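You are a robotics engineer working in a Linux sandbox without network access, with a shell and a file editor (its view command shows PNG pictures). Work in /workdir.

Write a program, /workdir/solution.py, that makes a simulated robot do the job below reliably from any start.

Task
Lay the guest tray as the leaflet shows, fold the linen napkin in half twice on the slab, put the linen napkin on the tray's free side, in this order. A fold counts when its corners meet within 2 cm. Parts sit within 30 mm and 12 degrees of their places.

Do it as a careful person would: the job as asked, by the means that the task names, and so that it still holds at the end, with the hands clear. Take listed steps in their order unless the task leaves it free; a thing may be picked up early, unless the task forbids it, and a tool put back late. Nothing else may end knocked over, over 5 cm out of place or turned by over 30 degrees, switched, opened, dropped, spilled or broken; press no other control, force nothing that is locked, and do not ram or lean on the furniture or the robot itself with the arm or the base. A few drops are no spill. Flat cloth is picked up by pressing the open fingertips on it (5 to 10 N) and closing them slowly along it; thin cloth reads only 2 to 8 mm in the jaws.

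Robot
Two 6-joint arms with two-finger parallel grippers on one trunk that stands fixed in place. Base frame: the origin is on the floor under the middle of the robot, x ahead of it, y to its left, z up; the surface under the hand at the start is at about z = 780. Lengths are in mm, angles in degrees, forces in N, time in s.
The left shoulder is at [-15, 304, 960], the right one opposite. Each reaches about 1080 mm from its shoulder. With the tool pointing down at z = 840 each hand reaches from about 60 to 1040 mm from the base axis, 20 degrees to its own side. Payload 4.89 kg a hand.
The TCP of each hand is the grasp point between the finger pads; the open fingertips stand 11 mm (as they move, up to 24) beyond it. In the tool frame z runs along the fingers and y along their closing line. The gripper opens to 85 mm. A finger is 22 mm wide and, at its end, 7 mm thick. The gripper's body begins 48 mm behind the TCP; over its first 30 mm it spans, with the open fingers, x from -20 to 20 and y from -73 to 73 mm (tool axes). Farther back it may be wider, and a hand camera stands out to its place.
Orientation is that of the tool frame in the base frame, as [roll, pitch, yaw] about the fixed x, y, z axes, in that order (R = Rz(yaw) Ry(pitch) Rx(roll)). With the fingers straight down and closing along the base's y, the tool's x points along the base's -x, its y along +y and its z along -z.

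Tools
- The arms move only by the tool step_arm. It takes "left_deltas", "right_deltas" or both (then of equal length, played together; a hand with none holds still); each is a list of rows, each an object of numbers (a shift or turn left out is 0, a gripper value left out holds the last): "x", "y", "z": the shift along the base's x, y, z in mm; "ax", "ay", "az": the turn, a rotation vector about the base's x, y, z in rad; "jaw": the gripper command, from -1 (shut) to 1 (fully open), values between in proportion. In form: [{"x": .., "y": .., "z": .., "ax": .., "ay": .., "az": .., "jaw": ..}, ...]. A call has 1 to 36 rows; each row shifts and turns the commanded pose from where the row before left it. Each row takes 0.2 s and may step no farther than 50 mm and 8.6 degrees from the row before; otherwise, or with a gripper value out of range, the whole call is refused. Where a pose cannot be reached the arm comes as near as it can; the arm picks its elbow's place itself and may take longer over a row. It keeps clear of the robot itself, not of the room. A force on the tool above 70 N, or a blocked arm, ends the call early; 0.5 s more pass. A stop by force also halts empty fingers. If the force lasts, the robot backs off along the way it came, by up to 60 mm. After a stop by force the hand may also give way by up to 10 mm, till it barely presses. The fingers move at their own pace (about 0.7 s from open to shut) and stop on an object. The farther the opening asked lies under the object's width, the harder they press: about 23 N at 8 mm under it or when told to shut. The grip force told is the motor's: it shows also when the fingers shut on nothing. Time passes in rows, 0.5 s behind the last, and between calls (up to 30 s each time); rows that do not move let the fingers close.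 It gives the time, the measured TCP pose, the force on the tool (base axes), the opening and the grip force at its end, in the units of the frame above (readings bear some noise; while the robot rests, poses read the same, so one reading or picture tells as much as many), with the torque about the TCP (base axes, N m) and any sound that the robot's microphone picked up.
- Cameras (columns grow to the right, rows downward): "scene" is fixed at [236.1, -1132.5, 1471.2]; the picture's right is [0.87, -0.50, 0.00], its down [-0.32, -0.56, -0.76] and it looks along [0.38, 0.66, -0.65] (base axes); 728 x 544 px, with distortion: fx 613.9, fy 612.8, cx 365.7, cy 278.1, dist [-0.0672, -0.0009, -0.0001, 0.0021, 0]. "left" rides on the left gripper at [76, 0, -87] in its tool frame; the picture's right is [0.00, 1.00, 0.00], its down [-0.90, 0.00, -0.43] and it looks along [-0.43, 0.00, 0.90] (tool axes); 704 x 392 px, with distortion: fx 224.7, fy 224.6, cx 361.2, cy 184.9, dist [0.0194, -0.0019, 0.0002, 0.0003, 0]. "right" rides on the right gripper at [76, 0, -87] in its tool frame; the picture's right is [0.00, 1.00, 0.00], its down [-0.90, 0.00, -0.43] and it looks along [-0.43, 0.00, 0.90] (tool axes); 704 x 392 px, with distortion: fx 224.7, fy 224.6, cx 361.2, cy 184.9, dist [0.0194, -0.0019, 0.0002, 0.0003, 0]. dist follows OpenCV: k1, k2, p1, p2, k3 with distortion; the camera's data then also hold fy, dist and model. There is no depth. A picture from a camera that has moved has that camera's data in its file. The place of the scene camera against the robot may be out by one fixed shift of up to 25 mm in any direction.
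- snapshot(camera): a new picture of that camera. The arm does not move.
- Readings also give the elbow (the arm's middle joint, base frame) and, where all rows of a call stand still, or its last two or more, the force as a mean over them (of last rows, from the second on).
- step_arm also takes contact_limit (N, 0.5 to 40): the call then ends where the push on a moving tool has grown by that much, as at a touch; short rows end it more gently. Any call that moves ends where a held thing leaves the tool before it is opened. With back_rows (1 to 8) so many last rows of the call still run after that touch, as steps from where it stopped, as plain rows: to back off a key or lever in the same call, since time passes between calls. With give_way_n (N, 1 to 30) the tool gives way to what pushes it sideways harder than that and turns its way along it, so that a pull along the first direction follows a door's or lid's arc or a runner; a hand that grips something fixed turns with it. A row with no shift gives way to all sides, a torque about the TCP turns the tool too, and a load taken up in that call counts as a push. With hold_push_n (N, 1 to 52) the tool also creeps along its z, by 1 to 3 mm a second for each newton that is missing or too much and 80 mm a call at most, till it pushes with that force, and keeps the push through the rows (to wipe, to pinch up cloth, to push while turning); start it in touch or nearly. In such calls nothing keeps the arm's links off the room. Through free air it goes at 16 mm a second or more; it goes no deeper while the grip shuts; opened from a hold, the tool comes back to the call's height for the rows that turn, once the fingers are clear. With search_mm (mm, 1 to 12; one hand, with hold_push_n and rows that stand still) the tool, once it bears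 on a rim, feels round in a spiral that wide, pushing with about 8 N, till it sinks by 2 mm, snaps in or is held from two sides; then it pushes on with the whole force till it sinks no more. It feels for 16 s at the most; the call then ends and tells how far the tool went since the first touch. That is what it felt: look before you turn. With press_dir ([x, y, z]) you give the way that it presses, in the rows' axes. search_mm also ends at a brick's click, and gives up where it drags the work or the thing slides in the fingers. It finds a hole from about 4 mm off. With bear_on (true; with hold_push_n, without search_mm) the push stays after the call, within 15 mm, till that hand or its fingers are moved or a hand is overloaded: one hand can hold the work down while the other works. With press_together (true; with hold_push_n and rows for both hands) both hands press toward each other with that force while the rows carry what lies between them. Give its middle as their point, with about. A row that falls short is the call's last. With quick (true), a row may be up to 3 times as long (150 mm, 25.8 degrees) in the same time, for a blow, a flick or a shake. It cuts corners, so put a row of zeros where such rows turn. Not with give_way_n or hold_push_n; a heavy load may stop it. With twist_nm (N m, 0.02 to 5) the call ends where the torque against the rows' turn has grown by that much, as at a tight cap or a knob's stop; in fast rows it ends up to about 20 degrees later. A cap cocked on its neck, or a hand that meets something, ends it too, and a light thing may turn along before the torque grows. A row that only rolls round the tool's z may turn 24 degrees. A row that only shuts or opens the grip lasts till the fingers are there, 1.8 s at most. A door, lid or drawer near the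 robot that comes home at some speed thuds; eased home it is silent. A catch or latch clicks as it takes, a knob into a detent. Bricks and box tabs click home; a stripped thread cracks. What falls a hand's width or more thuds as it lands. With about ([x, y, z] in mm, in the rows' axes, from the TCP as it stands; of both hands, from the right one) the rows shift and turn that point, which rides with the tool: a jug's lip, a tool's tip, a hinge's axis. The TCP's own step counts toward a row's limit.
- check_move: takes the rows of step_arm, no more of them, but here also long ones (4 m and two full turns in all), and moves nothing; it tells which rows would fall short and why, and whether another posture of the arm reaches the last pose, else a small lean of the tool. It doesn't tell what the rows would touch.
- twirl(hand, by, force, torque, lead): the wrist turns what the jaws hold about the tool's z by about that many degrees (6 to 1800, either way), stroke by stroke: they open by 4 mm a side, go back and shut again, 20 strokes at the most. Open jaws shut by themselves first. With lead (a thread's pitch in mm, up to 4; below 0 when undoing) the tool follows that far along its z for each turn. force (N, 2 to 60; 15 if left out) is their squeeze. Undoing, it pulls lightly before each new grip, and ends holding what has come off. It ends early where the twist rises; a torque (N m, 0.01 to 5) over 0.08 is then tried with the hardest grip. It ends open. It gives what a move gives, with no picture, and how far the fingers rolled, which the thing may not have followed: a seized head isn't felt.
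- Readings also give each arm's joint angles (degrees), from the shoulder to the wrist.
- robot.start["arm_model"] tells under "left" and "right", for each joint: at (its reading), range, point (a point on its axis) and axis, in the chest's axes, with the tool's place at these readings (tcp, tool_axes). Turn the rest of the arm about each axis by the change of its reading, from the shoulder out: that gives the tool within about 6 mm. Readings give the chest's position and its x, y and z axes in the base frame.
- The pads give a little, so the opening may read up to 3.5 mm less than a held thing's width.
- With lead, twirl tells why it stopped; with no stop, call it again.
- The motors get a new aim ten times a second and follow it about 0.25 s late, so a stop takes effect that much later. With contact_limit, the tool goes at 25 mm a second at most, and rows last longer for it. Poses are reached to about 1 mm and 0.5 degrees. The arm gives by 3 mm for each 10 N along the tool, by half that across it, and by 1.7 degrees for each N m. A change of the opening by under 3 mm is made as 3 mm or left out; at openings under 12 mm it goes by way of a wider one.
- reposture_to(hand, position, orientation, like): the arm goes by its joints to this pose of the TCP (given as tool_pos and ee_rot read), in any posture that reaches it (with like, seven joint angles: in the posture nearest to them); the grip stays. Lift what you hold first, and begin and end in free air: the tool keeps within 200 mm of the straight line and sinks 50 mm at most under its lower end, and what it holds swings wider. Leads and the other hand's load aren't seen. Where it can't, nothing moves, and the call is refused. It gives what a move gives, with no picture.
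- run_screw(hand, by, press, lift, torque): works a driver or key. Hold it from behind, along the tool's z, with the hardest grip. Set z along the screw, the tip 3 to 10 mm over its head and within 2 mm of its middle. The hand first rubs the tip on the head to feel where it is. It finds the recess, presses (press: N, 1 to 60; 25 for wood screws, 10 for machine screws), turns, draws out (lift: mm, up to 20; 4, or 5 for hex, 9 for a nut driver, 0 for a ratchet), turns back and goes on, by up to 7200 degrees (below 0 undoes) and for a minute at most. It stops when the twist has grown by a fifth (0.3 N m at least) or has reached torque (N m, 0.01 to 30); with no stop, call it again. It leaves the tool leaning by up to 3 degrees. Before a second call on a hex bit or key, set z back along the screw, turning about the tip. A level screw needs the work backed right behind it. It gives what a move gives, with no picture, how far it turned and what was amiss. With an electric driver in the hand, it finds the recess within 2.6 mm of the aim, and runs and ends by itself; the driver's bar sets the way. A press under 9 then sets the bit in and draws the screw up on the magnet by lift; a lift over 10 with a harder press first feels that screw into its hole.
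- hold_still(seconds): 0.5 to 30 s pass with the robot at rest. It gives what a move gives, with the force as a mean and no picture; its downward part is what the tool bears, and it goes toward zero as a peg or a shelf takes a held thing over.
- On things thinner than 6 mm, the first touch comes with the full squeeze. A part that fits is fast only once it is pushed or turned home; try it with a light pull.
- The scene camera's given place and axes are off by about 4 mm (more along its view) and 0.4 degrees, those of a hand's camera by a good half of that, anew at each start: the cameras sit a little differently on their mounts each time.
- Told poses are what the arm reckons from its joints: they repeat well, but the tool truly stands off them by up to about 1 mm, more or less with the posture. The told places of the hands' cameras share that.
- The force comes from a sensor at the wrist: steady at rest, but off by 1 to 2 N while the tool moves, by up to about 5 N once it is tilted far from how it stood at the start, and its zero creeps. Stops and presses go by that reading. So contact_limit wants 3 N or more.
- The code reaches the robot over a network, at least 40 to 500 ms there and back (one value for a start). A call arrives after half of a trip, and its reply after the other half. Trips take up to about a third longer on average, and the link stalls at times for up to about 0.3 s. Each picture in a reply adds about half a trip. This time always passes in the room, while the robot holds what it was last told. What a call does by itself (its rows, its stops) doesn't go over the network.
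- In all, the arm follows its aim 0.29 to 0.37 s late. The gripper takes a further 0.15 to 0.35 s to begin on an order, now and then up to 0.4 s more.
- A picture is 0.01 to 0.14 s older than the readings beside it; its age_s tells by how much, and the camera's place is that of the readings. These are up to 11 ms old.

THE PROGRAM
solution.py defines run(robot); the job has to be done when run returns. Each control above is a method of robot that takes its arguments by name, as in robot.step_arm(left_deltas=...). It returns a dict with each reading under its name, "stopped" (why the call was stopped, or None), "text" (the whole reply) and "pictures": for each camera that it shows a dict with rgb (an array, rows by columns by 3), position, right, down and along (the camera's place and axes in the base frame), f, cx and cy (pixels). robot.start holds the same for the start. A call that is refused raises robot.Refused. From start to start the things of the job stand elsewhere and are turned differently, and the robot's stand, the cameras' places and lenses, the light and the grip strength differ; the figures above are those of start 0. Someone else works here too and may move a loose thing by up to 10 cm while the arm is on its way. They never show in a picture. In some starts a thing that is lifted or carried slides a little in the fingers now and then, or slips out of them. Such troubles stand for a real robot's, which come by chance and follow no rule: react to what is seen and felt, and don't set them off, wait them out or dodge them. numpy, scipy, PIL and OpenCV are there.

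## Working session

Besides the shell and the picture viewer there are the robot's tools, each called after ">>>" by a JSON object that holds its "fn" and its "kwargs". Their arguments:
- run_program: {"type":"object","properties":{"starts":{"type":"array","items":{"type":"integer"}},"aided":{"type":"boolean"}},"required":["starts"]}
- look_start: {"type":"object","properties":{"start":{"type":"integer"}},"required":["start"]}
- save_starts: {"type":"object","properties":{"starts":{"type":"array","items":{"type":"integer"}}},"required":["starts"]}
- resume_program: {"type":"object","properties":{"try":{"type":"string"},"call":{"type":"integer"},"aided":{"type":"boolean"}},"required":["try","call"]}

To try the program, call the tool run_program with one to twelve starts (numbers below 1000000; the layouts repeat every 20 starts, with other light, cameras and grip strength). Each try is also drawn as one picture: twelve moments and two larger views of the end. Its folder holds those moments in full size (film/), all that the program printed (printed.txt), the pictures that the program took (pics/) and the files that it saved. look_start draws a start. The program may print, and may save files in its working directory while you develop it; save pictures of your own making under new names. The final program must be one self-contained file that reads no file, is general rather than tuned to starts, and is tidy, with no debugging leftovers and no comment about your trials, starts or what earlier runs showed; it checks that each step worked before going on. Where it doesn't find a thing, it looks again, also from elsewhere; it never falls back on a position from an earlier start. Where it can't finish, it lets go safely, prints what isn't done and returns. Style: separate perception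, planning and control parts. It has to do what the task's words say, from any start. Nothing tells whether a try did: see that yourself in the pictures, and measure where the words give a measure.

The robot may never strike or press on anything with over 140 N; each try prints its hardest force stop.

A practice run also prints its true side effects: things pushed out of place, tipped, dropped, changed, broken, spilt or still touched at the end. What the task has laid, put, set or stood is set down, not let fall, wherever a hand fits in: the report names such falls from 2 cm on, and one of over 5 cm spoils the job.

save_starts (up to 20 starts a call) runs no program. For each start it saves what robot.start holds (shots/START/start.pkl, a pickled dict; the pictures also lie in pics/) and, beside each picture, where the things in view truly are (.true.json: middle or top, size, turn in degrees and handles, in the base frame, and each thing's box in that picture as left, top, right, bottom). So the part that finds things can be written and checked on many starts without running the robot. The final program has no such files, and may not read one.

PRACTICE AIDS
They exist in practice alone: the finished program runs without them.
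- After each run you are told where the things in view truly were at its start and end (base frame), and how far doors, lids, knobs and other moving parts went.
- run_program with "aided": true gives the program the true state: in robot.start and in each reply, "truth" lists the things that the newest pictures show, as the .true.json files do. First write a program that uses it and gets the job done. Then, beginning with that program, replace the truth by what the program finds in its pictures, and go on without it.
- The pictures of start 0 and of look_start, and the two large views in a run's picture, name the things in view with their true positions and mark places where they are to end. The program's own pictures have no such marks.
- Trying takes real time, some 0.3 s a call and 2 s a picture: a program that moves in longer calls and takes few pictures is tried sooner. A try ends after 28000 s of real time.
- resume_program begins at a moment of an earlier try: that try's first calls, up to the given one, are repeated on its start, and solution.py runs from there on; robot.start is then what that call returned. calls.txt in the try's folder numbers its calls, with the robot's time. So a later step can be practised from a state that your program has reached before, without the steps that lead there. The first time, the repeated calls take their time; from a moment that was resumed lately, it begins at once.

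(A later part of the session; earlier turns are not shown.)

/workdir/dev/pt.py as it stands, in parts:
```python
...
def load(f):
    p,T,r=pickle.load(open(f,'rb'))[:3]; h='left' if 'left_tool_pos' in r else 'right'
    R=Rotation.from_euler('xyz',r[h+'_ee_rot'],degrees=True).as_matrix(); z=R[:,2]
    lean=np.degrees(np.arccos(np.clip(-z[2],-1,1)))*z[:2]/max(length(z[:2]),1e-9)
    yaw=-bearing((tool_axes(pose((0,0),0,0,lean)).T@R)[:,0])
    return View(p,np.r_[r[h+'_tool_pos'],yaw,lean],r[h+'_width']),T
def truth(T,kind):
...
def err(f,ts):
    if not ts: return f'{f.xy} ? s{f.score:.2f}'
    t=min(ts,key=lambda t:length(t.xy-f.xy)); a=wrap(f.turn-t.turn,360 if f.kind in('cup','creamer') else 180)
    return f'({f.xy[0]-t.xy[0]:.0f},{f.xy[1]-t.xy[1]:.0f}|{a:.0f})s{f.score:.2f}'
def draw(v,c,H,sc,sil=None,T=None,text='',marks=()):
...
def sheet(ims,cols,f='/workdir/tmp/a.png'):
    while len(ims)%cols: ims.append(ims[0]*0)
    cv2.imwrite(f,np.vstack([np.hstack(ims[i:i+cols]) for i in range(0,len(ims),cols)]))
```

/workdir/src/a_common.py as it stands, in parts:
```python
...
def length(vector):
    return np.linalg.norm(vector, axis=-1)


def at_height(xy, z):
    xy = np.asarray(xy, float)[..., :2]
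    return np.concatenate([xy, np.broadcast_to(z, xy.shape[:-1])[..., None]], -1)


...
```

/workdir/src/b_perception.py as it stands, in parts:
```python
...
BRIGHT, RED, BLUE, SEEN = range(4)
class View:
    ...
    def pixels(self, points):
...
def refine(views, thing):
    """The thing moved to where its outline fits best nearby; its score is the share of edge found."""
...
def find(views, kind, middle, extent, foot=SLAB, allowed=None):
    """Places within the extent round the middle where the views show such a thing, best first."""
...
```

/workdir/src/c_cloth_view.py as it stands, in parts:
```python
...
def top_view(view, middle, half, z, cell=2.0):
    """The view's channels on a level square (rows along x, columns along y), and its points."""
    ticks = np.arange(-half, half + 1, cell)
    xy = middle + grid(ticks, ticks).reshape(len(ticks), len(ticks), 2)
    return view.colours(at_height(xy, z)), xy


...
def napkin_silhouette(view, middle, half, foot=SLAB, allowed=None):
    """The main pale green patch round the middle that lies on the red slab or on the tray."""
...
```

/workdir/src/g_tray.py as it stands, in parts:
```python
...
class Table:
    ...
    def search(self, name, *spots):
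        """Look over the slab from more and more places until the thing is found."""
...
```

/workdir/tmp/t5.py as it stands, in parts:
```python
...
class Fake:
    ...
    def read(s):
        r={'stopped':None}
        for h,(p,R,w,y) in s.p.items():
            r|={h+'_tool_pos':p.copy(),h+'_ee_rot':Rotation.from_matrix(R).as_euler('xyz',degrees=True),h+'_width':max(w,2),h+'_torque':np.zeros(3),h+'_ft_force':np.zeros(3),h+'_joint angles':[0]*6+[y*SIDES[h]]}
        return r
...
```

```bash
cd /workdir && cat runs/078_start126/log.txt | cut -c1-200; ls runs/078_start126; cat dev/pt.py; cat tmp/t37.py
```

```text
[0] variant 11 {'ASKEW': 'False'} 078_start126
[6] tray True [ 461.7 -246.9] -86 s0.76 err [-3.3  0.1] -0 tilt 0
[9] leaflet [ 775.6 -244. ] -85 s0.81 err [-1.8  0.3] 0 tilt 0
[9] search napkin
[20] search saucer
[24] examine saucer True [399.1 129.2] 0 s0.95 err [-2.9 -2.8] 80 tilt 0
[34] calibrated left [ 3.2 -1.9  0. ] [402.3 131.2] 0 s0.95 err [ 0.3 -0.8] 80 tilt 0
[45] calibrated right [ 0.3 -0.2 -0. ] [401.2 131.3] 0 s0.95 err [-0.8 -0.7] 80 tilt 0
[45] search cup 1
[50] examine cup 1 True [ 748.4 -589.2] 92 s0.96 err [-1.3  1.3] -1 tilt 0
[50] search cup 2
[71] examine cup 2 False [ 402.2 -519.2]
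[74] END cpu 2
calls.txt
events.pkl
film.png
log.txt
p001_right_.pkl
p002_right_tray.pkl
p003_right_leaflet.pkl
p004_left_search.pkl
p005_right_search.pkl
p006_right_search.pkl
p007_left_search.pkl
p008_left_.pkl
p009_left_.pkl
p010_right_.pkl
p011_right_.pkl
p012_right_search.pkl
p013_right_search.pkl
p014_left_search.pkl
p015_left_search.pkl
p016_right_search.pkl
p017_right_search.pkl
printed.txt
solution.py
import pickle,glob,time,sys
exec(open('/workdir/src/a_common.py').read()+open('/workdir/src/b_perception.py').read()+open('/workdir/src/c_cloth_view.py').read())
np.set_printoptions(precision=1,suppress=True,linewidth=220)
NAME={'tray':'guest tray','cup':'teacup','creamer':'creamer','saucer':'tea saucer','tea cake':'wrapped tea cake','rice cake':'wrapped rice cake','leaflet':'leaflet'}
def load(f):
    p,T,r=pickle.load(open(f,'rb'))[:3]; h='left' if 'left_tool_pos' in r else 'right'
    R=Rotation.from_euler('xyz',r[h+'_ee_rot'],degrees=True).as_matrix(); z=R[:,2]
    lean=np.degrees(np.arccos(np.clip(-z[2],-1,1)))*z[:2]/max(length(z[:2]),1e-9)
    yaw=-bearing((tool_axes(pose((0,0),0,0,lean)).T@R)[:,0])
    return View(p,np.r_[r[h+'_tool_pos'],yaw,lean],r[h+'_width']),T
def truth(T,kind):
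    out=[]
    for t in T:
        if t['name']!=NAME[kind]: continue
        c=np.array(t['centre'][:2]); y=t['yaw']
        if kind=='cup': c=c-13.5*towards(y)
        if kind=='creamer': y-=90
        if kind=='leaflet': c=c-96*towards(y+90)
        out.append(Thing(kind,c,y,t['foot_top_z'][0]))
    return out
def err(f,ts):
    if not ts: return f'{f.xy} ? s{f.score:.2f}'
    t=min(ts,key=lambda t:length(t.xy-f.xy)); a=wrap(f.turn-t.turn,360 if f.kind in('cup','creamer') else 180)
    return f'({f.xy[0]-t.xy[0]:.0f},{f.xy[1]-t.xy[1]:.0f}|{a:.0f})s{f.score:.2f}'
def draw(v,c,H,sc,sil=None,T=None,text='',marks=()):
    g=np.arange(-H,H,sc); X=at_height(c+np.stack(np.meshgrid(-g,-g,indexing='ij'),-1),782.)
    im=np.ascontiguousarray(cv2.remap(v.picture['rgb'],v.pixels(X),None,cv2.INTER_CUBIC)[:,:,::-1])
    px=lambda p:(int((c[1]+H-p[1])/sc),int((c[0]+H-p[0])/sc))
    if sil is not None:
        for p in sil.border[::3]: cv2.circle(im,px(p),0,(255,80,0))
        for t in sil.tips(): cv2.line(im,px(t.xy),px(t.xy+12*towards(t.inward)),(0,255,255))
    for t in T or []:
        for i,k in enumerate(t.get('own_corners',[]) if t['name']=='linen napkin' else []):
            cv2.circle(im,px(k),3,(0,0,255),1); cv2.putText(im,f'{i}:{int(k[2]-780)}',px(k),0,0.35,(255,0,255))
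    for m in marks: cv2.drawMarker(im,px(m),(255,255,255),cv2.MARKER_CROSS,8)
    cv2.putText(im,text,(3,12),0,0.4,(0,255,255)); return im
def sheet(ims,cols,f='/workdir/tmp/a.png'):
    while len(ims)%cols: ims.append(ims[0]*0)
    cv2.imwrite(f,np.vstack([np.hstack(ims[i:i+cols]) for i in range(0,len(ims),cols)]))
import pickle,sys,glob,numpy as np,re
from scipy.spatial.transform import Rotation
np.set_printoptions(linewidth=250,suppress=True)
def tw(a): return np.array([np.cos(np.radians(a)),np.sin(np.radians(a))])
R=[]
for d in sorted(sum([glob.glob(f'runs/{b}_start*') for b in sys.argv[1:]],[])):
    try: ev=pickle.load(open(d+'/events.pkl','rb'))
    except: continue
    if 'S2' in open(d+'/log.txt').readline(): continue
    for i,e in enumerate(ev):
        if e[1]!='DRAPE' or e[3]!='fold_again': continue
        D=e[4]; E=[]
        for x in ev[i+1:]:
            if x[1]!='fold_again': break
            E.append(x)
        f1=[x for x in ev[:i] if x[1]=='DRAPE' and x[3]=='fold_once'][-1]; j=ev.index(f1); C1=np.array(ev[j-1][3],float); D1=f1[4]
        mid1=np.mean([g[:2] for g in D1['grips'].values()],0)
        inner=((C1[:,:2]-mid1)@tw(D1['tail']))<0
        C0=np.array(ev[i-1][3],float); mid=np.mean([g[:2] for g in D['grips'].values()],0); ax=tw(D['tail'])
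        end=np.sign((C0[:,:2]-mid)@ax)
        oh=min(D['grips'],key=lambda h:np.linalg.norm(np.array(D['grips'][h][:2])-C0[:,:2].mean(0)))
        out=np.array(D['grips'][oh][:2])-mid; out/=np.linalg.norm(out)
        order=np.lexsort((inner,end))
        def inward(x): return (-(np.array(x[3])[:,:2]-C0[:,:2])@ax*end)[order]
        W=lambda x:[x[2][h][2] for h in x[2]]
        two=[x for x in E if len(x[2])==2]
        k=[n for n,x in enumerate(two) if 66<min(W(x))<71]
        if not k or k[-1]+3>=len(two): continue
        k=k[-1]
        def tip(x):
            p,r,w=x[2][oh]; return (np.array(p)+Rotation.from_euler('xyz',r,degrees=True).as_matrix()[:,2]*(np.sqrt(57.5**2-(w/2-5.5)**2)-33))[:2]
        t=tip(two[k]); P=np.array(two[k][3])[order,:2]-t
        C=np.array(E[-1][3],float); u=tw(D['heading']); b=(-(C[:,:2]-D['end'])@u)[order]
        Wd=np.linalg.norm(C[:,None]-C,axis=-1).max()
        if Wd>100: continue
        dl=((b[1]-b[0])+(b[3]-b[2]))/2
        R.append((dl,f"{d[5:8]} {d[-3:]} {oh[0]} d {dl:4.1f} W {Wd:3.0f} | ctr out {(P[0]+P[2])@ax/2:5.1f} in {(P[1]+P[3])@ax/2:5.1f} | hem out {(P[0]+P[2])@out/2:4.1f} in {(P[1]+P[3])@out/2:4.1f} | len {(P[2]-P[0])@ax:3.0f} {(P[3]-P[1])@ax:3.0f} | bite {inward(two[k+1]).round().astype(int).tolist()} clasp+ {(inward(two[k+3])-inward(two[k+1])).round().astype(int).tolist()} w {two[k+1][2][oh][2]} {two[k+3][2][oh][2]} {two[k+4][2][oh][2]} tipmove {(tip(two[k+3])-t)@out:.1f}"))
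for _,l in sorted(R): print(l.replace(', ',','))
```

```bash
cd /workdir && python tmp/t37.py 074 077 078 | cut -c1-200; cat > tmp/t38.py <<'E'
import sys; sys.path.insert(0,'/workdir/dev')
exec(open('/workdir/dev/pt.py').read())
ims=[]
for f in sorted(glob.glob('runs/078_start126/p0*search.pkl')):
    v,T=load(f); ts=truth(T,'cup')
    r=[]
    for t in ts:
        if t.xy[1]>0:
            px=v.pixels(at_height(t.xy,843.)[None])[0]
            found=find([v],'cup',t.xy,60)
            r.append((px.round(),[err(x,ts) for x in found], round(refine([v],t).score,2)))
    print(f[-22:],v.position.round(),r)
    if r: ims.append(np.ascontiguousarray(v.picture['rgb'][:,:,::-1]))
sheet(ims[:4],2)
E
python tmp/t38.py
```

```text
077 119 r d -2.3 W  21 | ctr out   1.2 in   8.9 | hem out 13.0 in  8.2 | len 272 262 | bite [30,30,29,31] clasp+ [0,-1,1,1] w 11.2 4.7 4.7 tipmove -1.6
078 122 l d  1.5 W  17 | ctr out   0.8 in  -1.8 | hem out 13.6 in 14.7 | len 266 261 | bite [31,29,29,27] clasp+ [0,0,0,-1] w 11.7 3.9 3.9 tipmove -3.0
077 115 l d  2.0 W   7 | ctr out  -2.1 in  -1.6 | hem out 19.8 in 17.3 | len 270 267 | bite [27,27,33,30] clasp+ [2,1,-3,-2] w 12.0 4.8 4.8 tipmove -1.8
074 t98 l d  2.5 W   8 | ctr out  -1.7 in   0.9 | hem out 19.9 in 18.8 | len 270 267 | bite [27,25,31,31] clasp+ [3,2,0,-1] w 13.3 4.3 4.3 tipmove -1.8
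077 113 l d  3.9 W  16 | ctr out  -2.2 in  -2.6 | hem out 14.7 in 14.5 | len 266 269 | bite [28,25,32,32] clasp+ [2,2,0,1] w 11.9 4.1 4.1 tipmove -2.4
078 129 l d  4.0 W   6 | ctr out  -0.8 in   1.2 | hem out 19.4 in 18.5 | len 271 275 | bite [30,29,29,29] clasp+ [-1,0,4,2] w 11.2 5.3 4.7 tipmove -2.1
078 128 r d  4.0 W  10 | ctr out  -3.0 in  -0.1 | hem out 16.2 in 12.8 | len 269 267 | bite [31,24,29,29] clasp+ [-1,0,6,4] w 12.4 6.0 4.8 tipmove -1.3
074 105 r d  4.1 W  12 | ctr out  -2.9 in  -0.9 | hem out 20.5 in 15.9 | len 264 269 | bite [29,27,29,29] clasp+ [0,0,1,2] w 11.6 5.9 4.0 tipmove -2.1
077 109 l d  5.0 W  11 | ctr out   2.3 in   2.5 | hem out 17.7 in 17.2 | len 261 266 | bite [29,29,32,31] clasp+ [7,5,10,3] w 11.6 4.4 4.0 tipmove -2.2
077 116 l d  5.5 W   8 | ctr out  -0.3 in   1.7 | hem out 17.1 in 16.3 | len 269 273 | bite [29,28,30,28] clasp+ [3,2,13,5] w 13.3 4.4 4.4 tipmove -2.3
074 102 l d  5.5 W   9 | ctr out   1.8 in  -1.2 | hem out 15.5 in 16.4 | len 266 273 | bite [27,28,30,30] clasp+ [3,3,1,0] w 12.2 4.6 4.2 tipmove -2.6
078 123 l d  5.5 W  10 | ctr out   3.6 in   0.9 | hem out 18.3 in 18.3 | len 267 274 | bite [31,31,27,27] clasp+ [-1,-1,0,0] w 11.2 4.0 4.0 tipmove -2.6
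077 117 r d  6.0 W  14 | ctr out   5.5 in   4.0 | hem out 18.3 in 17.3 | len 264 267 | bite [31,29,29,28] clasp+ [3,1,1,1] w 10.8 5.9 4.9 tipmove -1.8
078 120 l d  6.6 W  11 | ctr out  -2.0 in  -0.3 | hem out  7.1 in 12.2 | len 267 274 | bite [29,28,27,28] clasp+ [-1,-1,1,1] w 11.2 4.0 4.0 tipmove -2.4
077 111 r d  6.7 W  16 | ctr out   3.8 in   1.7 | hem out 12.2 in  7.1 | len 262 271 | bite [30,30,31,29] clasp+ [3,2,2,0] w 11.3 3.7 3.2 tipmove -2.0
074 103 l d  8.0 W  15 | ctr out   4.8 in   0.1 | hem out 15.6 in 16.4 | len 264 272 | bite [30,31,29,30] clasp+ [10,2,-2,-2] w 10.8 5.6 4.9 tipmove -2.2
077 108 r d  8.0 W  12 | ctr out  -4.2 in  -0.4 | hem out 14.0 in 15.2 | len 263 273 | bite [29,29,29,29] clasp+ [1,0,1,1] w 11.5 5.6 4.3 tipmove -2.3
074 t96 l d  8.1 W  22 | ctr out  -5.8 in  -2.3 | hem out -1.4 in 12.8 | len 266 271 | bite [25,26,30,31] clasp+ [3,1,6,3] w 12.1 5.1 4.7 tipmove -1.6
078 121 r d  8.5 W  16 | ctr out  -0.1 in   1.1 | hem out 16.5 in 16.6 | len 263 273 | bite [28,27,30,30] clasp+ [18,6,-1,-1] w 12.4 4.8 4.8 tipmove -1.3
077 119 r d  8.6 W  35 | ctr out  -2.3 in  -3.8 | hem out 15.9 in 12.2 | len 270 274 | bite [30,19,33,35] clasp+ [16,-1,3,3] w 12.2 4.0 3.2 tipmove -2.0
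078 127 l d  9.9 W  34 | ctr out   1.3 in  -3.5 | hem out 20.8 in 19.4 | len 261 268 | bite [34,30,32,36] clasp+ [-6,-6,10,5] w 12.2 3.2 3.2 tipmove -2.4
078 122 r d 10.5 W  23 | ctr out  -4.8 in  -3.3 | hem out 18.6 in 16.9 | len 267 270 | bite [32,28,30,25] clasp+ [0,0,4,0] w 11.7 5.5 3.1 tipmove -2.1
078 130 l d 10.8 W  16 | ctr out   2.3 in  -1.3 | hem out 18.5 in 15.4 | len 259 267 | bite [30,29,36,35] clasp+ [3,1,5,1] w 11.2 5.1 3.6 tipmove -2.7
078 124 l d 10.9 W  19 | ctr out   2.3 in   5.7 | hem out 17.5 in 15.6 | len 264 275 | bite [29,31,29,22] clasp+ [-1,-1,4,0] w 11.3 6.0 3.7 tipmove -2.0
078 128 r d 12.1 W  25 | ctr out   3.5 in   1.6 | hem out 15.1 in 11.6 | len 264 264 | bite [32,31,27,26] clasp+ [9,4,-1,0] w 12.4 5.2 3.2 tipmove -2.3
078 131 l d 12.9 W  28 | ctr out   0.3 in   4.3 | hem out 17.2 in 14.0 | len 257 267 | bite [35,28,31,30] clasp+ [9,3,11,8] w 11.5 3.2 3.2 tipmove -2.4
074 t97 r d 13.0 W  19 | ctr out   8.9 in   2.5 | hem out 22.1 in 12.9 | len 242 276 | bite [51,30,37,28] clasp+ [1,1,3,2] w 12.3 4.4 4.0 tipmove -1.3
078 127 l d 14.4 W  20 | ctr out   3.7 in   1.8 | hem out 17.5 in 15.7 | len 262 265 | bite [34,31,33,35] clasp+ [3,-1,9,0] w 10.9 4.5 3.5 tipmove -2.9
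077 112 l d 18.3 W  38 | ctr out   3.9 in   1.3 | hem out 19.0 in 16.3 | len 270 275 | bite [29,31,27,26] clasp+ [6,3,1,0] w 11.7 5.5 3.5 tipmove -1.8
078 130 l d 22.7 W  53 | ctr out   8.4 in  -0.0 | hem out 10.3 in 16.6 | len 255 266 | bite [30,27,33,33] clasp+ [7,1,-5,-6] w 10.8 13.7 4.0 tipmove -1.9
6/p004_left_search.pkl [ 415.   32. 1209.] [(array([380., 186.], dtype=float32), ['(-6,-4|5)s0.78'], np.float64(0.77))]
/p005_right_search.pkl [ 606. -426. 1209.] [(array([714.,  63.], dtype=float32), ['(2,-43|5)s0.48'], np.float64(0.43))]
/p006_right_search.pkl [ 336. -607. 1210.] [(array([714., 225.], dtype=float32), ['(15,-31|5)s0.50'], np.float64(0.38))]
6/p007_left_search.pkl [ 369.  127. 1009.] [(array([304., 304.], dtype=float32), ['(-38,-2|5)s0.23', '(-44,72|5)s0.15'], np.float64(0.25))]
/p012_right_search.pkl [ 715. -588. 1010.] [(array([ 926., -251.], dtype=float32), [], np.float64(0.0))]
/p013_right_search.pkl [ 377. -246. 1210.] [(array([529., 204.], dtype=float32), ['(-2,-1|5)s0.89'], np.float64(0.89))]
6/p014_left_search.pkl [ 636.  -28. 1208.] [(array([430.,  39.], dtype=float32), ['(-3,-4|5)s1.00'], np.float64(1.0))]
6/p015_left_search.pkl [ 265.  153. 1209.] [(array([320., 250.], dtype=float32), ['(-6,-3|5)s0.90', '(75,-29|5)s0.25'], np.float64(0.89))]
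/p016_right_search.pkl [ 755. -577. 1210.] [(array([941., -90.], dtype=float32), [], np.float64(0.0))]
/p017_right_search.pkl [ 372. -520. 1010.] [(array([922., 306.], dtype=float32), [], np.float64(0.0))]
```

```bash
cd /workdir && cat src/d_planning.py; python - <<'E'
import pickle
p,T,r=pickle.load(open('/workdir/runs/078_start126/p004_left_search.pkl','rb'))
for t in T: print(t['name'],t.get('centre'),t.get('yaw'))
E
```

```text
# ---------------------------------------------------------------- planning: arms and room

SIDES = {"left": 1, "right": -1}
CAMERA = np.array([76.0, 0.0, -87.0])
TRAVEL_LEVEL = SLAB + 120
GRIPPER_BALLS = np.array([
    (0, 0, 8, 17), (0, 22, -22, 22), (0, -22, -22, 22), (0, 45, -50, 22), (0, -45, -50, 22),
    (0, 48, -80, 24), (0, -48, -80, 24), (0, 0, -75, 30), (0, 0, -115, 40), (50, 0, -100, 22),
    (80, 0, -97, 28), (-38, 0, -100, 24), (0, 0, -160, 44), (0, 0, -200, 44), (0, 0, -245, 50)], float)
# Upright cylinders round a thing: offset along its turn, radius, height.
POSTS = {"cup": [(0, 46, 63), (60, 13, 56)], "creamer": [(0, 28, 66), (20, 12, 66)], "saucer": [(0, 76, 20)],
         "tea cake": [(-4, 24, 22), (4, 24, 22)], "rice cake": [(-4, 24, 22), (4, 24, 22)], "napkin": [(0, 120, 50)]}


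def shoulder(hand):
    return np.array([60.0, 420.0 * SIDES[hand], 960.0])


def wrist_and_heading(hand, p):
    wrist = drawn_back(p, 242)[:3]
    out = (wrist - shoulder(hand))[:2]
    return wrist, bearing(out) + SIDES[hand] * np.degrees(np.arcsin(134 / max(length(out), 134)))


def unwound(hand, p):
    """The same pose, its yaw counted within the range of the last joint."""
    heading = wrist_and_heading(hand, p)[1]
    return np.r_[p[:3], heading + wrap(p[3] - heading), p[4:]]


def arm_shape(hand, p):
    """Balls (x, y, z, radius) that cover the arm, and the slack to the limits of its reach."""
    axes, base = tool_axes(p), shoulder(hand)
    wrist, heading = wrist_and_heading(hand, p)
    ahead, across = at_height(towards([heading, heading + 90]), 0.0)
    offset = np.cross(axes[:, 2], across)
    knee = wrist - 100 * offset / length(offset)
    far, high = (knee - base) @ ahead, knee[2] - base[2]
    span = np.hypot(far, high)
    rise = np.arctan2(high, far) + np.arccos(np.clip((425 ** 2 + span ** 2 - 392 ** 2) / (850 * span), -1, 1))
    elbow, out = base + 425 * (np.cos(rise) * ahead + np.sin(rise) * UP), SIDES[hand] * across
    links = [(base - 138 * out, elbow - 138 * out, 58, 10), (elbow - 7 * out, knee + 127 * out, 48, 10),
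             (knee + 127 * out, knee, 46, 4), (knee, wrist, 46, 4)]
    balls = [np.linspace(np.r_[start, radius], np.r_[end, radius], count) for start, end, radius, count in links]
    balls.append(np.c_[p[:3] + GRIPPER_BALLS[:, :3] @ axes.T, GRIPPER_BALLS[:, 3]])
    wound = p[3] - heading + wrap(bearing(-offset @ axes) - p[3] + heading)
    return np.vstack(balls), min(805 - span, span - 172, 3 * (172 - abs(wound)))


def slack(hand, p):
    return arm_shape(hand, p)[1]


def gripper_points(p, opening):
    tip, half = finger_reach(opening), opening / 2
    quarter = [(11, half, tip), (11, half + 7, tip), (11, half + 13, tip - 20), (15, half + 22, tip - 32),
               (19, half + 30, tip - 42), (19, 71, -70), (19, 71, -92), (19, 0, -48)]
    points = [(sx * x, sy * y, z) for x, y, z in quarter for sx in (-1, 1) for sy in (-1, 1)]
    return p[:3] + np.array(points + list(product((-55, 60, 100), (-21, 21), (-80, -118)))) @ tool_axes(p).T


def clearance(points, things):
    """How far each point keeps from the things."""
    room = np.full(points.shape[:-1], 300.0)
    for thing in things:
        u, v = np.moveaxis(thing.local(points[..., :2]), -1, 0)
        z = points[..., 2] - thing.foot
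        if thing.kind == "leaflet":
            solids = [(abs(u) - 212, z - 267, 0.47 * z - 0.88 * v, v - 300)]
        elif thing.kind == "tray":
            solids = [(abs(u) - 216, abs(v) - 152, z - 23, np.minimum(170 - abs(u), 132 - abs(v)))]
        elif thing.kind == "surroundings":
            solids = [(565 - u, z - 320), (u + 745, z - 110), (560 - v, z - 110)]
        else:
            solids = [(np.hypot(u - offset, v) - radius, z - top) for offset, radius, top in POSTS[thing.kind]]
        room = np.min([room] + [np.max(solid, 0) for solid in solids], 0)
    return room


def room_at(poses, things, opening):
    """The least of the hands' clearance, the arms' slack and the gap between the arms."""
    rooms, shapes = [], []
    for hand, p in poses.items():
        balls, spare = arm_shape(hand, p)
        links = np.vstack([balls[:-len(GRIPPER_BALLS)], balls[-3:]])
        rooms += [spare, clearance(gripper_points(p, opening), things).min(),
                  (np.minimum(clearance(links[:, :3], things), links[:, 2] - SLAB) - links[:, 3]).min()]
        shapes.append(balls)
    if len(shapes) == 2:
        a, b = shapes
        rooms.append((length(a[:, None, :3] - b[:, :3]) - a[:, 3:] - b[:, 3]).min())
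    return min(rooms)


def in_steps(paths, step, turn):
    """Paths of equally many poses, cut into rows that are short enough for all hands."""
    paths = np.array(paths)
    legs = np.diff(paths, axis=1)
    counts = np.maximum(length(legs[..., :3]) / step, length(legs[..., 3:]) / turn).max(0)
    rows = [np.linspace(paths[:, i], paths[:, i + 1], max(2, 1 + int(np.ceil(count))))[1:]
            for i, count in enumerate(counts) if count > 1e-6 or i == len(counts) - 1]
    return np.concatenate([paths[None, :, 0]] + rows).swapaxes(0, 1)


def room_along(paths, things, opening):
    """The least room on the way, after its first pose."""
    rows = in_steps(list(paths.values()), 60, 25).swapaxes(0, 1)[1:]
    return min(room_at(dict(zip(paths, row)), things, opening) for row in rows)


def transit(starts, goals, things, opening):
    """Ways for both empty hands: up, across and down, with a bend where the straight way is barred."""
    best, best_room = None, -np.inf
    for back, up, aside in ((0, 0, 0), (80, 0, 0), (-80, 60, 0), (0, 60, 120), (160, 60, 0), (80, 160, 0)):
        paths = {}
        for hand in HANDS:
            if hand not in goals:
                paths[hand] = [starts[hand]] * 5
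                continue
            first, last = (at_level(p, max(p[2], TRAVEL_LEVEL)) for p in (starts[hand], goals[hand]))
            middle = shifted((first + last) / 2, (-back, aside * SIDES[hand], up))
            paths[hand] = [starts[hand], first, middle, last, goals[hand]]
        room = room_along({hand: path[1:4] for hand, path in paths.items()}, things, opening)
        if room > best_room:
            best, best_room = {hand: paths[hand][1:] for hand in goals}, room
        if room > 4:
            break
    return best, best_room


def within_reach(hand, pose_for, xy):
    """The first of ever more leaning poses that the arm reaches."""
    out = towards(bearing(xy - shoulder(hand)[:2]))
    poses = [pose_for(lean * out) for lean in (0, 8, -8, 16, -16, 24, 32, 40, 48)]
    return max(poses, key=lambda p: min(slack(hand, p), 12))


def viewpoint(hand, xy, distance, ahead=0.13, yaw=0.0):
    """A pose from which the hand's camera shows a point on the slab clear of the fingers."""
    def pose_for(lean):
        p = pose(xy, SLAB, yaw, lean)
        return shifted(p, -tool_axes(p) @ (CAMERA + distance * np.array([-ahead, 0, 1])))
    return within_reach(hand, pose_for, xy)


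def resting_pose(hand):
    return pose((420, 540 * SIDES[hand]), SLAB + 330)


# ---------------------------------------------------------------- planning: the parts

TRAY_FLOOR = SLAB + 3
# The leaflet's steps: the part, its place on the tray (to the right, to the back) and its turn.
LEAFLET = {"cup 1": ((-97, 85), 180), "cup 2": ((31, 85), 180), "creamer": ((126, 89), -90),
           "saucer": ((88, -53), 0), "tea cake": ((88, -53), 0), "rice cake": ((88, -53), 0)}
STANDS_ON = {"tea cake": "saucer", "rice cake": "tea cake"}
FREE_SIDE = (-85, -48)
# How far a part that stands on another has its foot above that one's.
BEARS = {"saucer": 6, "tea cake": 22}


@dataclass
class Grip:
    """How a part is held: poses in its own frame with their costs, and the jaws' openings."""
    holds: list
    wide: float
    loose: float
    thickness: tuple
    radius: float
    slide: float = 0.0


def saucer_hold(side, flip):
    rim = pose(75 * towards(side), 19, side + flip, -50 * towards(side))
    return shifted(drawn_back(rim, 11), -5 * at_height(np.cos(np.radians(50)) * towards(side), -np.sin(np.radians(50))))


CAKE_GRIP = Grip([(pose((0, 0), 28, yaw), 0 if yaw % 180 else 12) for yaw in (90, -90, 0, 180)], 58, 52, (28, 46), 38)
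GRIPS = {
    "cup": Grip([(pose(42 * towards(side), 65, side + flip, roll * towards(side + 90) - 7 * towards(side)),
                  abs(roll) / 4 + 5 * (abs(side) < 90))
                 for side in (180, 150, -150, 120, -120, 90, -90, 60, -60) for flip in (90, -90) for roll in (0, 22, -22)],
                28, 20, (3, 13), 72),
    "creamer": Grip([(pose((0, 0), 48, yaw + flip), abs(yaw) / 20) for yaw in range(-50, 51, 10) for flip in (0, 180)],
                    72, 64, (44, 60), 40),
    "saucer": Grip([(saucer_hold(side, flip), 0) for side in range(0, 360, 30) for flip in (90, -90)],
                   22, 22, (2.5, 13), 76, slide=22),
    "tea cake": CAKE_GRIP,
    "rice cake": CAKE_GRIP,
}


def held_pose(hand, thing, hold):
    lean = thing.point(*hold[4:]) - thing.xy
    return unwound(hand, pose(thing.point(*hold[:2]), thing.foot + hold[2], thing.turn + hold[3], lean))


def route(start, goal, level, radius, things):
    """The corners of a short way for a round thing whose foot passes at that level, and its room."""
    tall = [t for t in things if t.kind in POSTS and clearance(at_height(t.xy, level - 6), [t]) < 0]
    nodes = np.vstack([start, goal] + [t.xy + (POSTS[t.kind][0][1] + radius + margin) * towards(np.arange(0, 360, 45))
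                                       for t in tall for margin in (25, 65)])
    marks = np.linspace(*np.broadcast_arrays(nodes[:, None], nodes), 24)
    room = clearance(at_height(marks, level), tall + [t for t in things if t.kind in ("leaflet", "surroundings")]) - radius
    cost = (length(nodes[:, None] - nodes) + 20) * (1 + (np.clip(22 - room, 0, None) / 5) ** 2).mean(0)
    after, way = shortest_path(cost, indices=1, return_predecessors=True)[1], [0]
    while way[-1] != 1:
        way.append(after[way[-1]])
    return nodes[way], room[:, way[:-1], way[1:]].min() - min(room[0, 0, 0], room[0, 1, 1], 0)


def ways_to_hold(thing, goal, things):
    """Hands and holds that have room both at the thing and at its goal, best first."""
    grip, options = GRIPS[thing.kind], []
    turns = thing.turn + np.array([0, 30, -30, 60, -60]) if thing.kind == "saucer" else [goal.turn]
    for hand, (hold, cost) in product(HANDS, grip.holds):
        first = held_pose(hand, thing, hold)
        first_room = min(room_at({hand: first}, things, grip.wide), slack(hand, raised(first, 60)))
        for turn in turns if first_room > 0 else ():
            last = held_pose(hand, replace(goal, turn=turn), hold)
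            rooms = np.minimum([first_room, room_at({hand: last}, things, grip.loose)], 16)
            twist = abs(last[3] - first[3]) + abs(first[3]) + abs(last[3])
            if rooms.min() > 0:
                options.append((rooms.min() + rooms.mean() - cost - twist / 40, hand, hold, first, last))
    return [option[1:] for option in sorted(options, key=lambda option: -option[0])]


def plan_carry(thing, goal, things):
    """The hand, and its poses from the grasp, by a low way round the others, to the release."""
    grip = GRIPS[thing.kind]
    things = [t for t in things if t.kind not in BEARS or min(length(t.xy - thing.xy), length(t.xy - goal.xy)) > 45]
    options = ways_to_hold(thing, goal, things)
    for level in (max(SLAB + 40, goal.foot + 17, thing.foot + 17), SLAB + 85):
        corners, room = route(thing.xy, goal.xy, level, grip.radius, things)
        marks = np.r_[0, np.cumsum(length(np.diff(corners, axis=0)) + 1)]
        for hand, hold, first, last in options[:8] if room >= 0 else ():
            turn = last[3] - first[3]
            shares = np.linspace(0, 1, 2 + int(max(marks[-1] / 28, abs(turn) / 6.5)))
            xy = np.stack([np.interp(shares * marks[-1], marks, axis) for axis in corners.T], -1)
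            way = [held_pose(hand, Thing(thing.kind, p, thing.turn + share * turn, level), hold)
                   for p, share in zip(xy, shares)]
            if room_along({hand: [first] + way}, things, grip.loose) > 0:
                return hand, [first] + way + [last]
    raise Failure(f"no room to take the {thing.kind} to its place")


guest tray [465.0, -247.0, 792.0] -86.0
teacup [749.0, -577.0, 811.0] 93.0
teacup [605.0, 64.0, 811.0] -5.0
creamer [687.0, -380.0, 813.0] -106.0
tea saucer [402.0, 132.0, 791.0] 100.0
wrapped tea cake [714.0, -272.0, 791.0] -83.0
wrapped rice cake [716.0, -198.0, 791.0] -91.0
linen napkin [380.0, -625.0, 795.0] None
slab None -90.0
tray's free side None -86.0
```

```bash
cd /workdir && cat > tmp/t38.py <<'E'
import sys; sys.path.insert(0,'/workdir/dev')
exec(open('/workdir/dev/pt.py').read())
ims=[]
for f,spot in zip(sorted(glob.glob('runs/078_start126/p0*search.pkl'))[:3],[(40, 280), (230, -180), (-40, -360)]):
    v,T=load(f); spot=np.array(spot)+(462,-247)
    s=napkin_silhouette(v,spot,300)
    print(f,s and (s.centre,s.area,s.whole))
    ims.append(draw(v,spot,300,1.5,s,T))
sheet(ims,3)
E
python tmp/t38.py
```

```text
runs/078_start126/p004_left_search.pkl (array([693. ,  26.4]), 22974.75, False)
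runs/078_start126/p005_right_search.pkl (array([ 767.8, -608.3]), 10582.875, True)
runs/078_start126/p006_right_search.pkl (array([ 389. , -600.3]), 18817.875, True)
```

View /workdir/tmp/a.png

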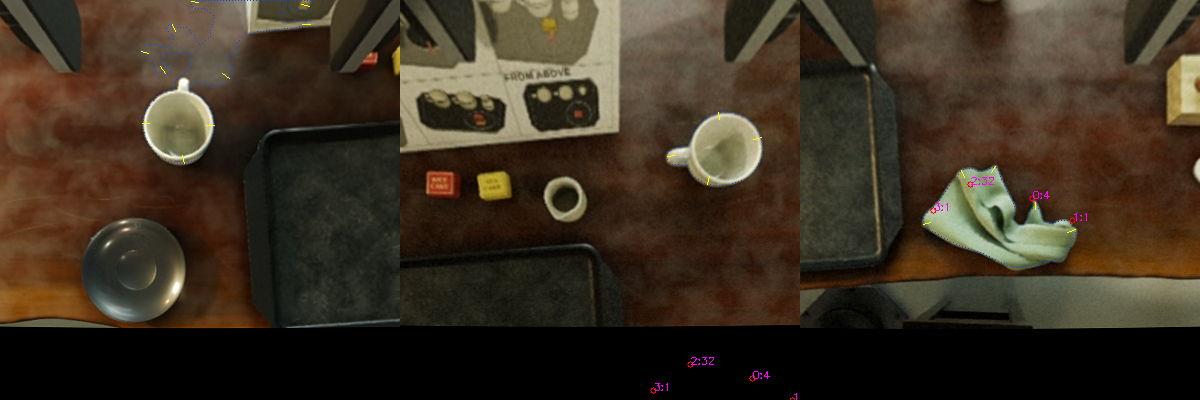

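```bash
cd /workdir && cat > tmp/t39.py <<'E'
import sys; sys.path.insert(0,'/workdir/dev')
exec(open('/workdir/dev/pt.py').read())
for d in sorted(glob.glob('runs/078_start*')+glob.glob('runs/077_start*')):
    out=[]
    for f,spot in zip(sorted(glob.glob(d+'/p0*search.pkl'))[:3],[(40, 280), (230, -180), (-40, -360)]):
        v,T=load(f); 
        tr=[t for t in T if t['name']=='guest tray']
        if not tr: continue
        spot=np.array(spot)+tr[0]['centre'][:2]
        s=napkin_silhouette(v,spot,300)
        if not s: continue
        n=[t for t in T if t['name']=='linen napkin']
        true=bool(n) and length(np.array(n[0]['centre'][:2])-s.centre)<90
        c,xy=top_view(v,spot,300,782,1.5)
        m=np.zeros(c.shape[:2],np.uint8); cv2.fillPoly(m,[((s.border-xy[0,0])/1.5)[:,::-1].round().astype(np.int32)],1); m=m>0
        out.append(f"{'N' if true else 'x'} a{s.area:.0f} w{int(s.whole)} r{np.median(c[m,RED]):.3f} b{np.median(c[m,BLUE]):.3f} g{np.sum(0.05-c[m,RED])*2.25:.0f}")
    print(d[-3:],' | '.join(out))
E
python tmp/t39.py; grep -n "" runs/078_start120/log.txt | sed -n 1,75p | cut -c1-170
```

```text
108 x a12355 w1 r0.030 b-0.266 g201 | x a10343 w1 r-0.003 b-0.190 g555 | N a24814 w1 r-0.137 b-0.191 g4902
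109 x a13655 w1 r-0.010 b-0.213 g598 | N a17668 w1 r-0.077 b-0.332 g2334
110 x a14259 w1 r0.027 b-0.211 g93 | x a10213 w1 r0.024 b-0.252 g293 | N a24964 w1 r-0.127 b-0.231 g4529
111 N a13741 w0 r-0.100 b-0.189 g2168 | N a21888 w1 r-0.097 b-0.249 g3229
112 x a9457 w1 r0.009 b-0.294 g422 | x a9255 w1 r-0.043 b-0.213 g901 | N a18010 w1 r-0.191 b-0.199 g4653
113 x a9742 w1 r0.020 b-0.237 g329 | N a18785 w1 r-0.126 b-0.226 g3489
114 x a9828 w1 r0.023 b-0.304 g266 | x a9937 w1 r0.006 b-0.258 g482 | N a18327 w1 r-0.106 b-0.246 g3104
115 x a9557 w1 r0.037 b-0.236 g152 | N a20594 w1 r-0.107 b-0.208 g3227
116 x a11388 w1 r0.020 b-0.296 g368 | N a8173 w0 r-0.090 b-0.245 g1209 | N a22138 w1 r-0.090 b-0.259 g3096
117 x a12852 w1 r0.023 b-0.208 g239 | N a6270 w0 r-0.164 b-0.184 g1412 | N a16981 w1 r-0.156 b-0.217 g3561
118 x a27816 w0 r0.030 b-0.133 g244 | x a9523 w1 r-0.020 b-0.181 g665 | N a22907 w1 r-0.143 b-0.196 g4776
119 x a9342 w1 r0.030 b-0.293 g192 | x a10448 w1 r0.033 b-0.251 g161 | N a24404 w1 r-0.110 b-0.280 g3990
120 N a18952 w1 r-0.095 b-0.284 g2769
121 N a24366 w1 r-0.126 b-0.197 g4321
122 x a10025 w1 r0.006 b-0.260 g467 | x a9857 w1 r-0.014 b-0.197 g672 | N a19665 w1 r-0.167 b-0.178 g4468
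123 x a9810 w1 r-0.051 b-0.191 g1045 | N a24596 w1 r-0.194 b-0.178 g6220
124 N a21933 w1 r-0.138 b-0.221 g4079
125 x a22659 w0 r0.034 b-0.149 g40 | x a9555 w1 r-0.011 b-0.186 g568 | N a19810 w1 r-0.142 b-0.221 g3884
126 x a23478 w0 r0.069 b-0.185 g-660 | x a10583 w1 r0.037 b-0.261 g128 | N a18818 w1 r-0.115 b-0.278 g3287
127 x a9775 w1 r-0.021 b-0.189 g715 | N a18361 w1 r-0.152 b-0.197 g3880
128 x a10331 w1 r0.037 b-0.281 g165 | N a24804 w1 r-0.104 b-0.259 g3982
129 x a9271 w1 r0.042 b-0.252 g105 | N a17210 w1 r-0.092 b-0.310 g2500
130 x a9513 w1 r0.029 b-0.283 g207 | x a9606 w1 r-0.003 b-0.201 g527 | N a23849 w1 r-0.129 b-0.193 g4265
131 N a13633 w0 r-0.103 b-0.204 g2191 | N a21524 w1 r-0.102 b-0.260 g3288
1:[0] variant 2 {'ASKEW': 'False'} 078_start120
2:[7] tray True [ 592.1 -403.4] -90 s0.71 err [-2.9 -3.4] -1 tilt 0
3:[9] leaflet [ 885.3 -298.5] -96 s0.75 err [ 1.8 -3.6] -0 tilt 0
4:[9] search napkin
5:[19] search saucer
6:[24] examine saucer True [545.  -21.8] 0 s0.91 err [1.  0.2] 5 tilt 0
7:[33] calibrated left [ 0.5 -0.6 -0. ] [545.6 -21.4] 0 s0.91 err [1.6 0.6] 5 tilt 0
8:[44] calibrated right [ 2.5 -2.8  0. ] [545.5 -22.8] 0 s0.91 err [ 1.5 -0.8] 5 tilt 0
9:[44] search cup 1
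10:[49] examine cup 1 True [ 854.  -665.8] 13 s0.98 err [ 1.2 -0.7] -0 tilt 0
11:[49] search cup 2
12:[54] examine cup 2 True [735.4 -88.9] 130 s0.98 err [1.5 0.3] -1 tilt 0
13:[54] search creamer
14:[60] examine creamer True [ 806.6 -544.7] 182 s0.59 err [ 0.6 -0.7] 0 tilt 0
15:[60] search tea cake
16:[62] examine tea cake True [ 797.2 -425.1] -102 s0.62 err [-0.8  0.9] 1 tilt 0
17:[62] search rice cake
18:[64] examine rice cake True [ 805.1 -322.7] -96 s0.89 err [ 0.1 -0.7] 0 tilt 0
19:[68] tray True [ 594.6 -400.2] -90 s0.68 err [-0.4 -0.2] -1 tilt 0
20:[68] carry cup 1
21:[68]   plan right [ 742.8 -130.2  845.    10.2   -1.2    6.9] [ 658.3 -339.3  848.   -29.7    3.5    6.1] 11
22:[71]   pre [736.2 -88.1] 130 s0.81 err [2.4 1.1] -1 tilt 0 moved 1.2
23:[74]     guarded True [[0.0, 0.1, -0.4]] [28.1]
24:[81]     guarded True [[0.4, 0.2, 0.6]] [5.9]
25:[83]     guarded False [[0.5, -0.2, 8.1]] [5.9]
26:[89] examine cup 1 True [ 680.5 -304.6] 88 s0.95 err [ 0.7 -0.1] -1 tilt 0
27:[89] LAID cup 1 [-95.3  86.3] 178
28:[92] tray True [ 595.  -400.7] -90 s0.68 err [ 0.  -0.7] -1 tilt 0
29:[92] carry cup 2
30:[92]   plan right [ 813.  -674.9  845.   -77.4    6.8    1.5] [ 680.1 -473.5  848.     0.1   -0.     7. ] 18
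31:[95]   pre [ 854.6 -666.8] 13 s0.74 err [ 1.8 -1.8] -0 tilt 0 moved 1.2
32:[99]     guarded True [[0.1, -0.7, -0.3]] [28.4]
33:[107]     guarded True [[-0.2, 0.4, 0.2]] [6.5]
34:[109]     guarded False [[0.2, 0.3, 8.7]] [6.5]
35:[114] examine cup 2 True [ 679.2 -432.7] 89 s0.94 err [ 0.2 -0.2] -1 tilt 0
36:[114] LAID cup 2 [32.2 84.2] 179
37:[116] tray True [ 595.5 -400.4] -90 s0.66 err [ 0.5 -0.4] -1 tilt 0
38:[116] carry creamer
39:[116]   plan right [ 806.6 -544.7  828.   -47.9    0.     0. ] [ 684.6 -526.3  831.   -49.9    0.     0. ] 9
40:[120]   pre [ 810.1 -544.5] 176 s0.42 err [ 4.1 -0.5] -6 tilt 0 moved 3.4
41:[123]     guarded True [[-0.8, -0.5, -0.1]] [72.4]
42:[130]     guarded False [[0.2, 0.1, 10.3]] [46.1]
43:[136] examine creamer True [ 684.8 -528.4] 175 s0.72 err [ 0.8 -0.4] -0 tilt 0
44:[136] LAID creamer [128.1  89.2] -95
45:[139] tray False [ 595.5 -400.4] -90 s0.66 err [ 52.5 -29.4] 15 tilt 0
46:[143] tray True [ 543.6 -371.8] -105 s0.66 err [ 0.6 -0.8] -0 tilt 0
47:[143] carry saucer
48:[143]   plan left [585.6  46.7 809.9 -30.  -25.  -43.3] [ 509.4 -373.2  812.9  -30.   -25.   -43.3] 19
49:[147]   pre [545.9 -21.1] 0 s0.65 err [1.9 0.9] 5 tilt 0 moved 1.8
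50:[151]     guarded True [[-0.1, 1.5, 0.4]] [22.3]
51:[159]     guarded True [[0.4, 0.4, 1.0]] [4.9]
52:[162]     guarded False [[0.9, 0.1, 8.3]] [4.9]
53:[170] examine saucer True [ 469.5 -446. ] 0 s0.85 err [ 1.5 -1. ] 5 tilt 0
54:[170] LAID saucer [ 91.1 -51.9] 105
55:[173] tray True [ 543.1 -372.1] -105 s0.64 err [ 0.1 -1.1] -0 tilt 0
56:[173] carry tea cake
57:[173]   plan right [ 797.2 -425.1  808.   -12.4    0.     0. ] [ 469.5 -446.   817.   -15.4    0.     0. ] 23
58:[176]   pre [ 798.2 -429.1] -102 s0.70 err [ 0.2 -3.1] 1 tilt 0 moved 4.1
59:[179]     guarded True [[-0.6, -0.3, 0.6]] [58.0]
60:[188]     guarded False [[0.1, 0.4, 2.1]] [40.0]
61:[193] examine tea cake True [ 465.4 -445.3] -108 s0.64 err [-2.6 -1.3] 0 tilt 11
62:[193] LAID tea cake [ 91.2 -55.5] -2
63:[195] tray True [ 521.7 -369.5] -116 s0.67 err [-0.3 -0.5] -1 tilt 0
64:[195] carry rice cake
65:[195]   plan right [ 805.1 -322.7  808.    -5.8    0.     0. ] [ 431.6 -426.8  839.   -26.2    0.     0. ] 24
66:[198]   pre [ 806.6 -322.9] -96 s0.75 err [ 1.6 -0.9] 0 tilt 0 moved 1.5
67:[202]     guarded True [[0.1, -0.9, -0.2]] [58.3]
68:[210]     guarded True [[-0.0, 0.2, 0.0]] [40.0]
69:[214]     guarded True [[-0.0, 0.2, 0.5]] [40.0]
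70:[218] examine rice cake True [ 428.  -426.1] -114 s0.89 err [-3.  -0.1] 1 tilt 4
71:[218] LAID rice cake [ 92.1 -59.1] 2
72:[222]   seen 37 area 0.25 True rect [ 562.3 -847.3] 61.4 [147.9  87.2] gaps [-0.8  2.6 20.6  4.4] [[562, -822, 781], [519, -916, 781], [532, -849, 837], [574, -723, 78
73:[222] DRAPE spread {'right': [588.0, -752.0, 25.0]} tail -65 end [456.7 175.5] head 125 hang 345 room [20.  19.2]
74:[228]       push 5 [(40.3, 9.2)]
75:[236]       push 10 [(2.0, 7.6)]
```

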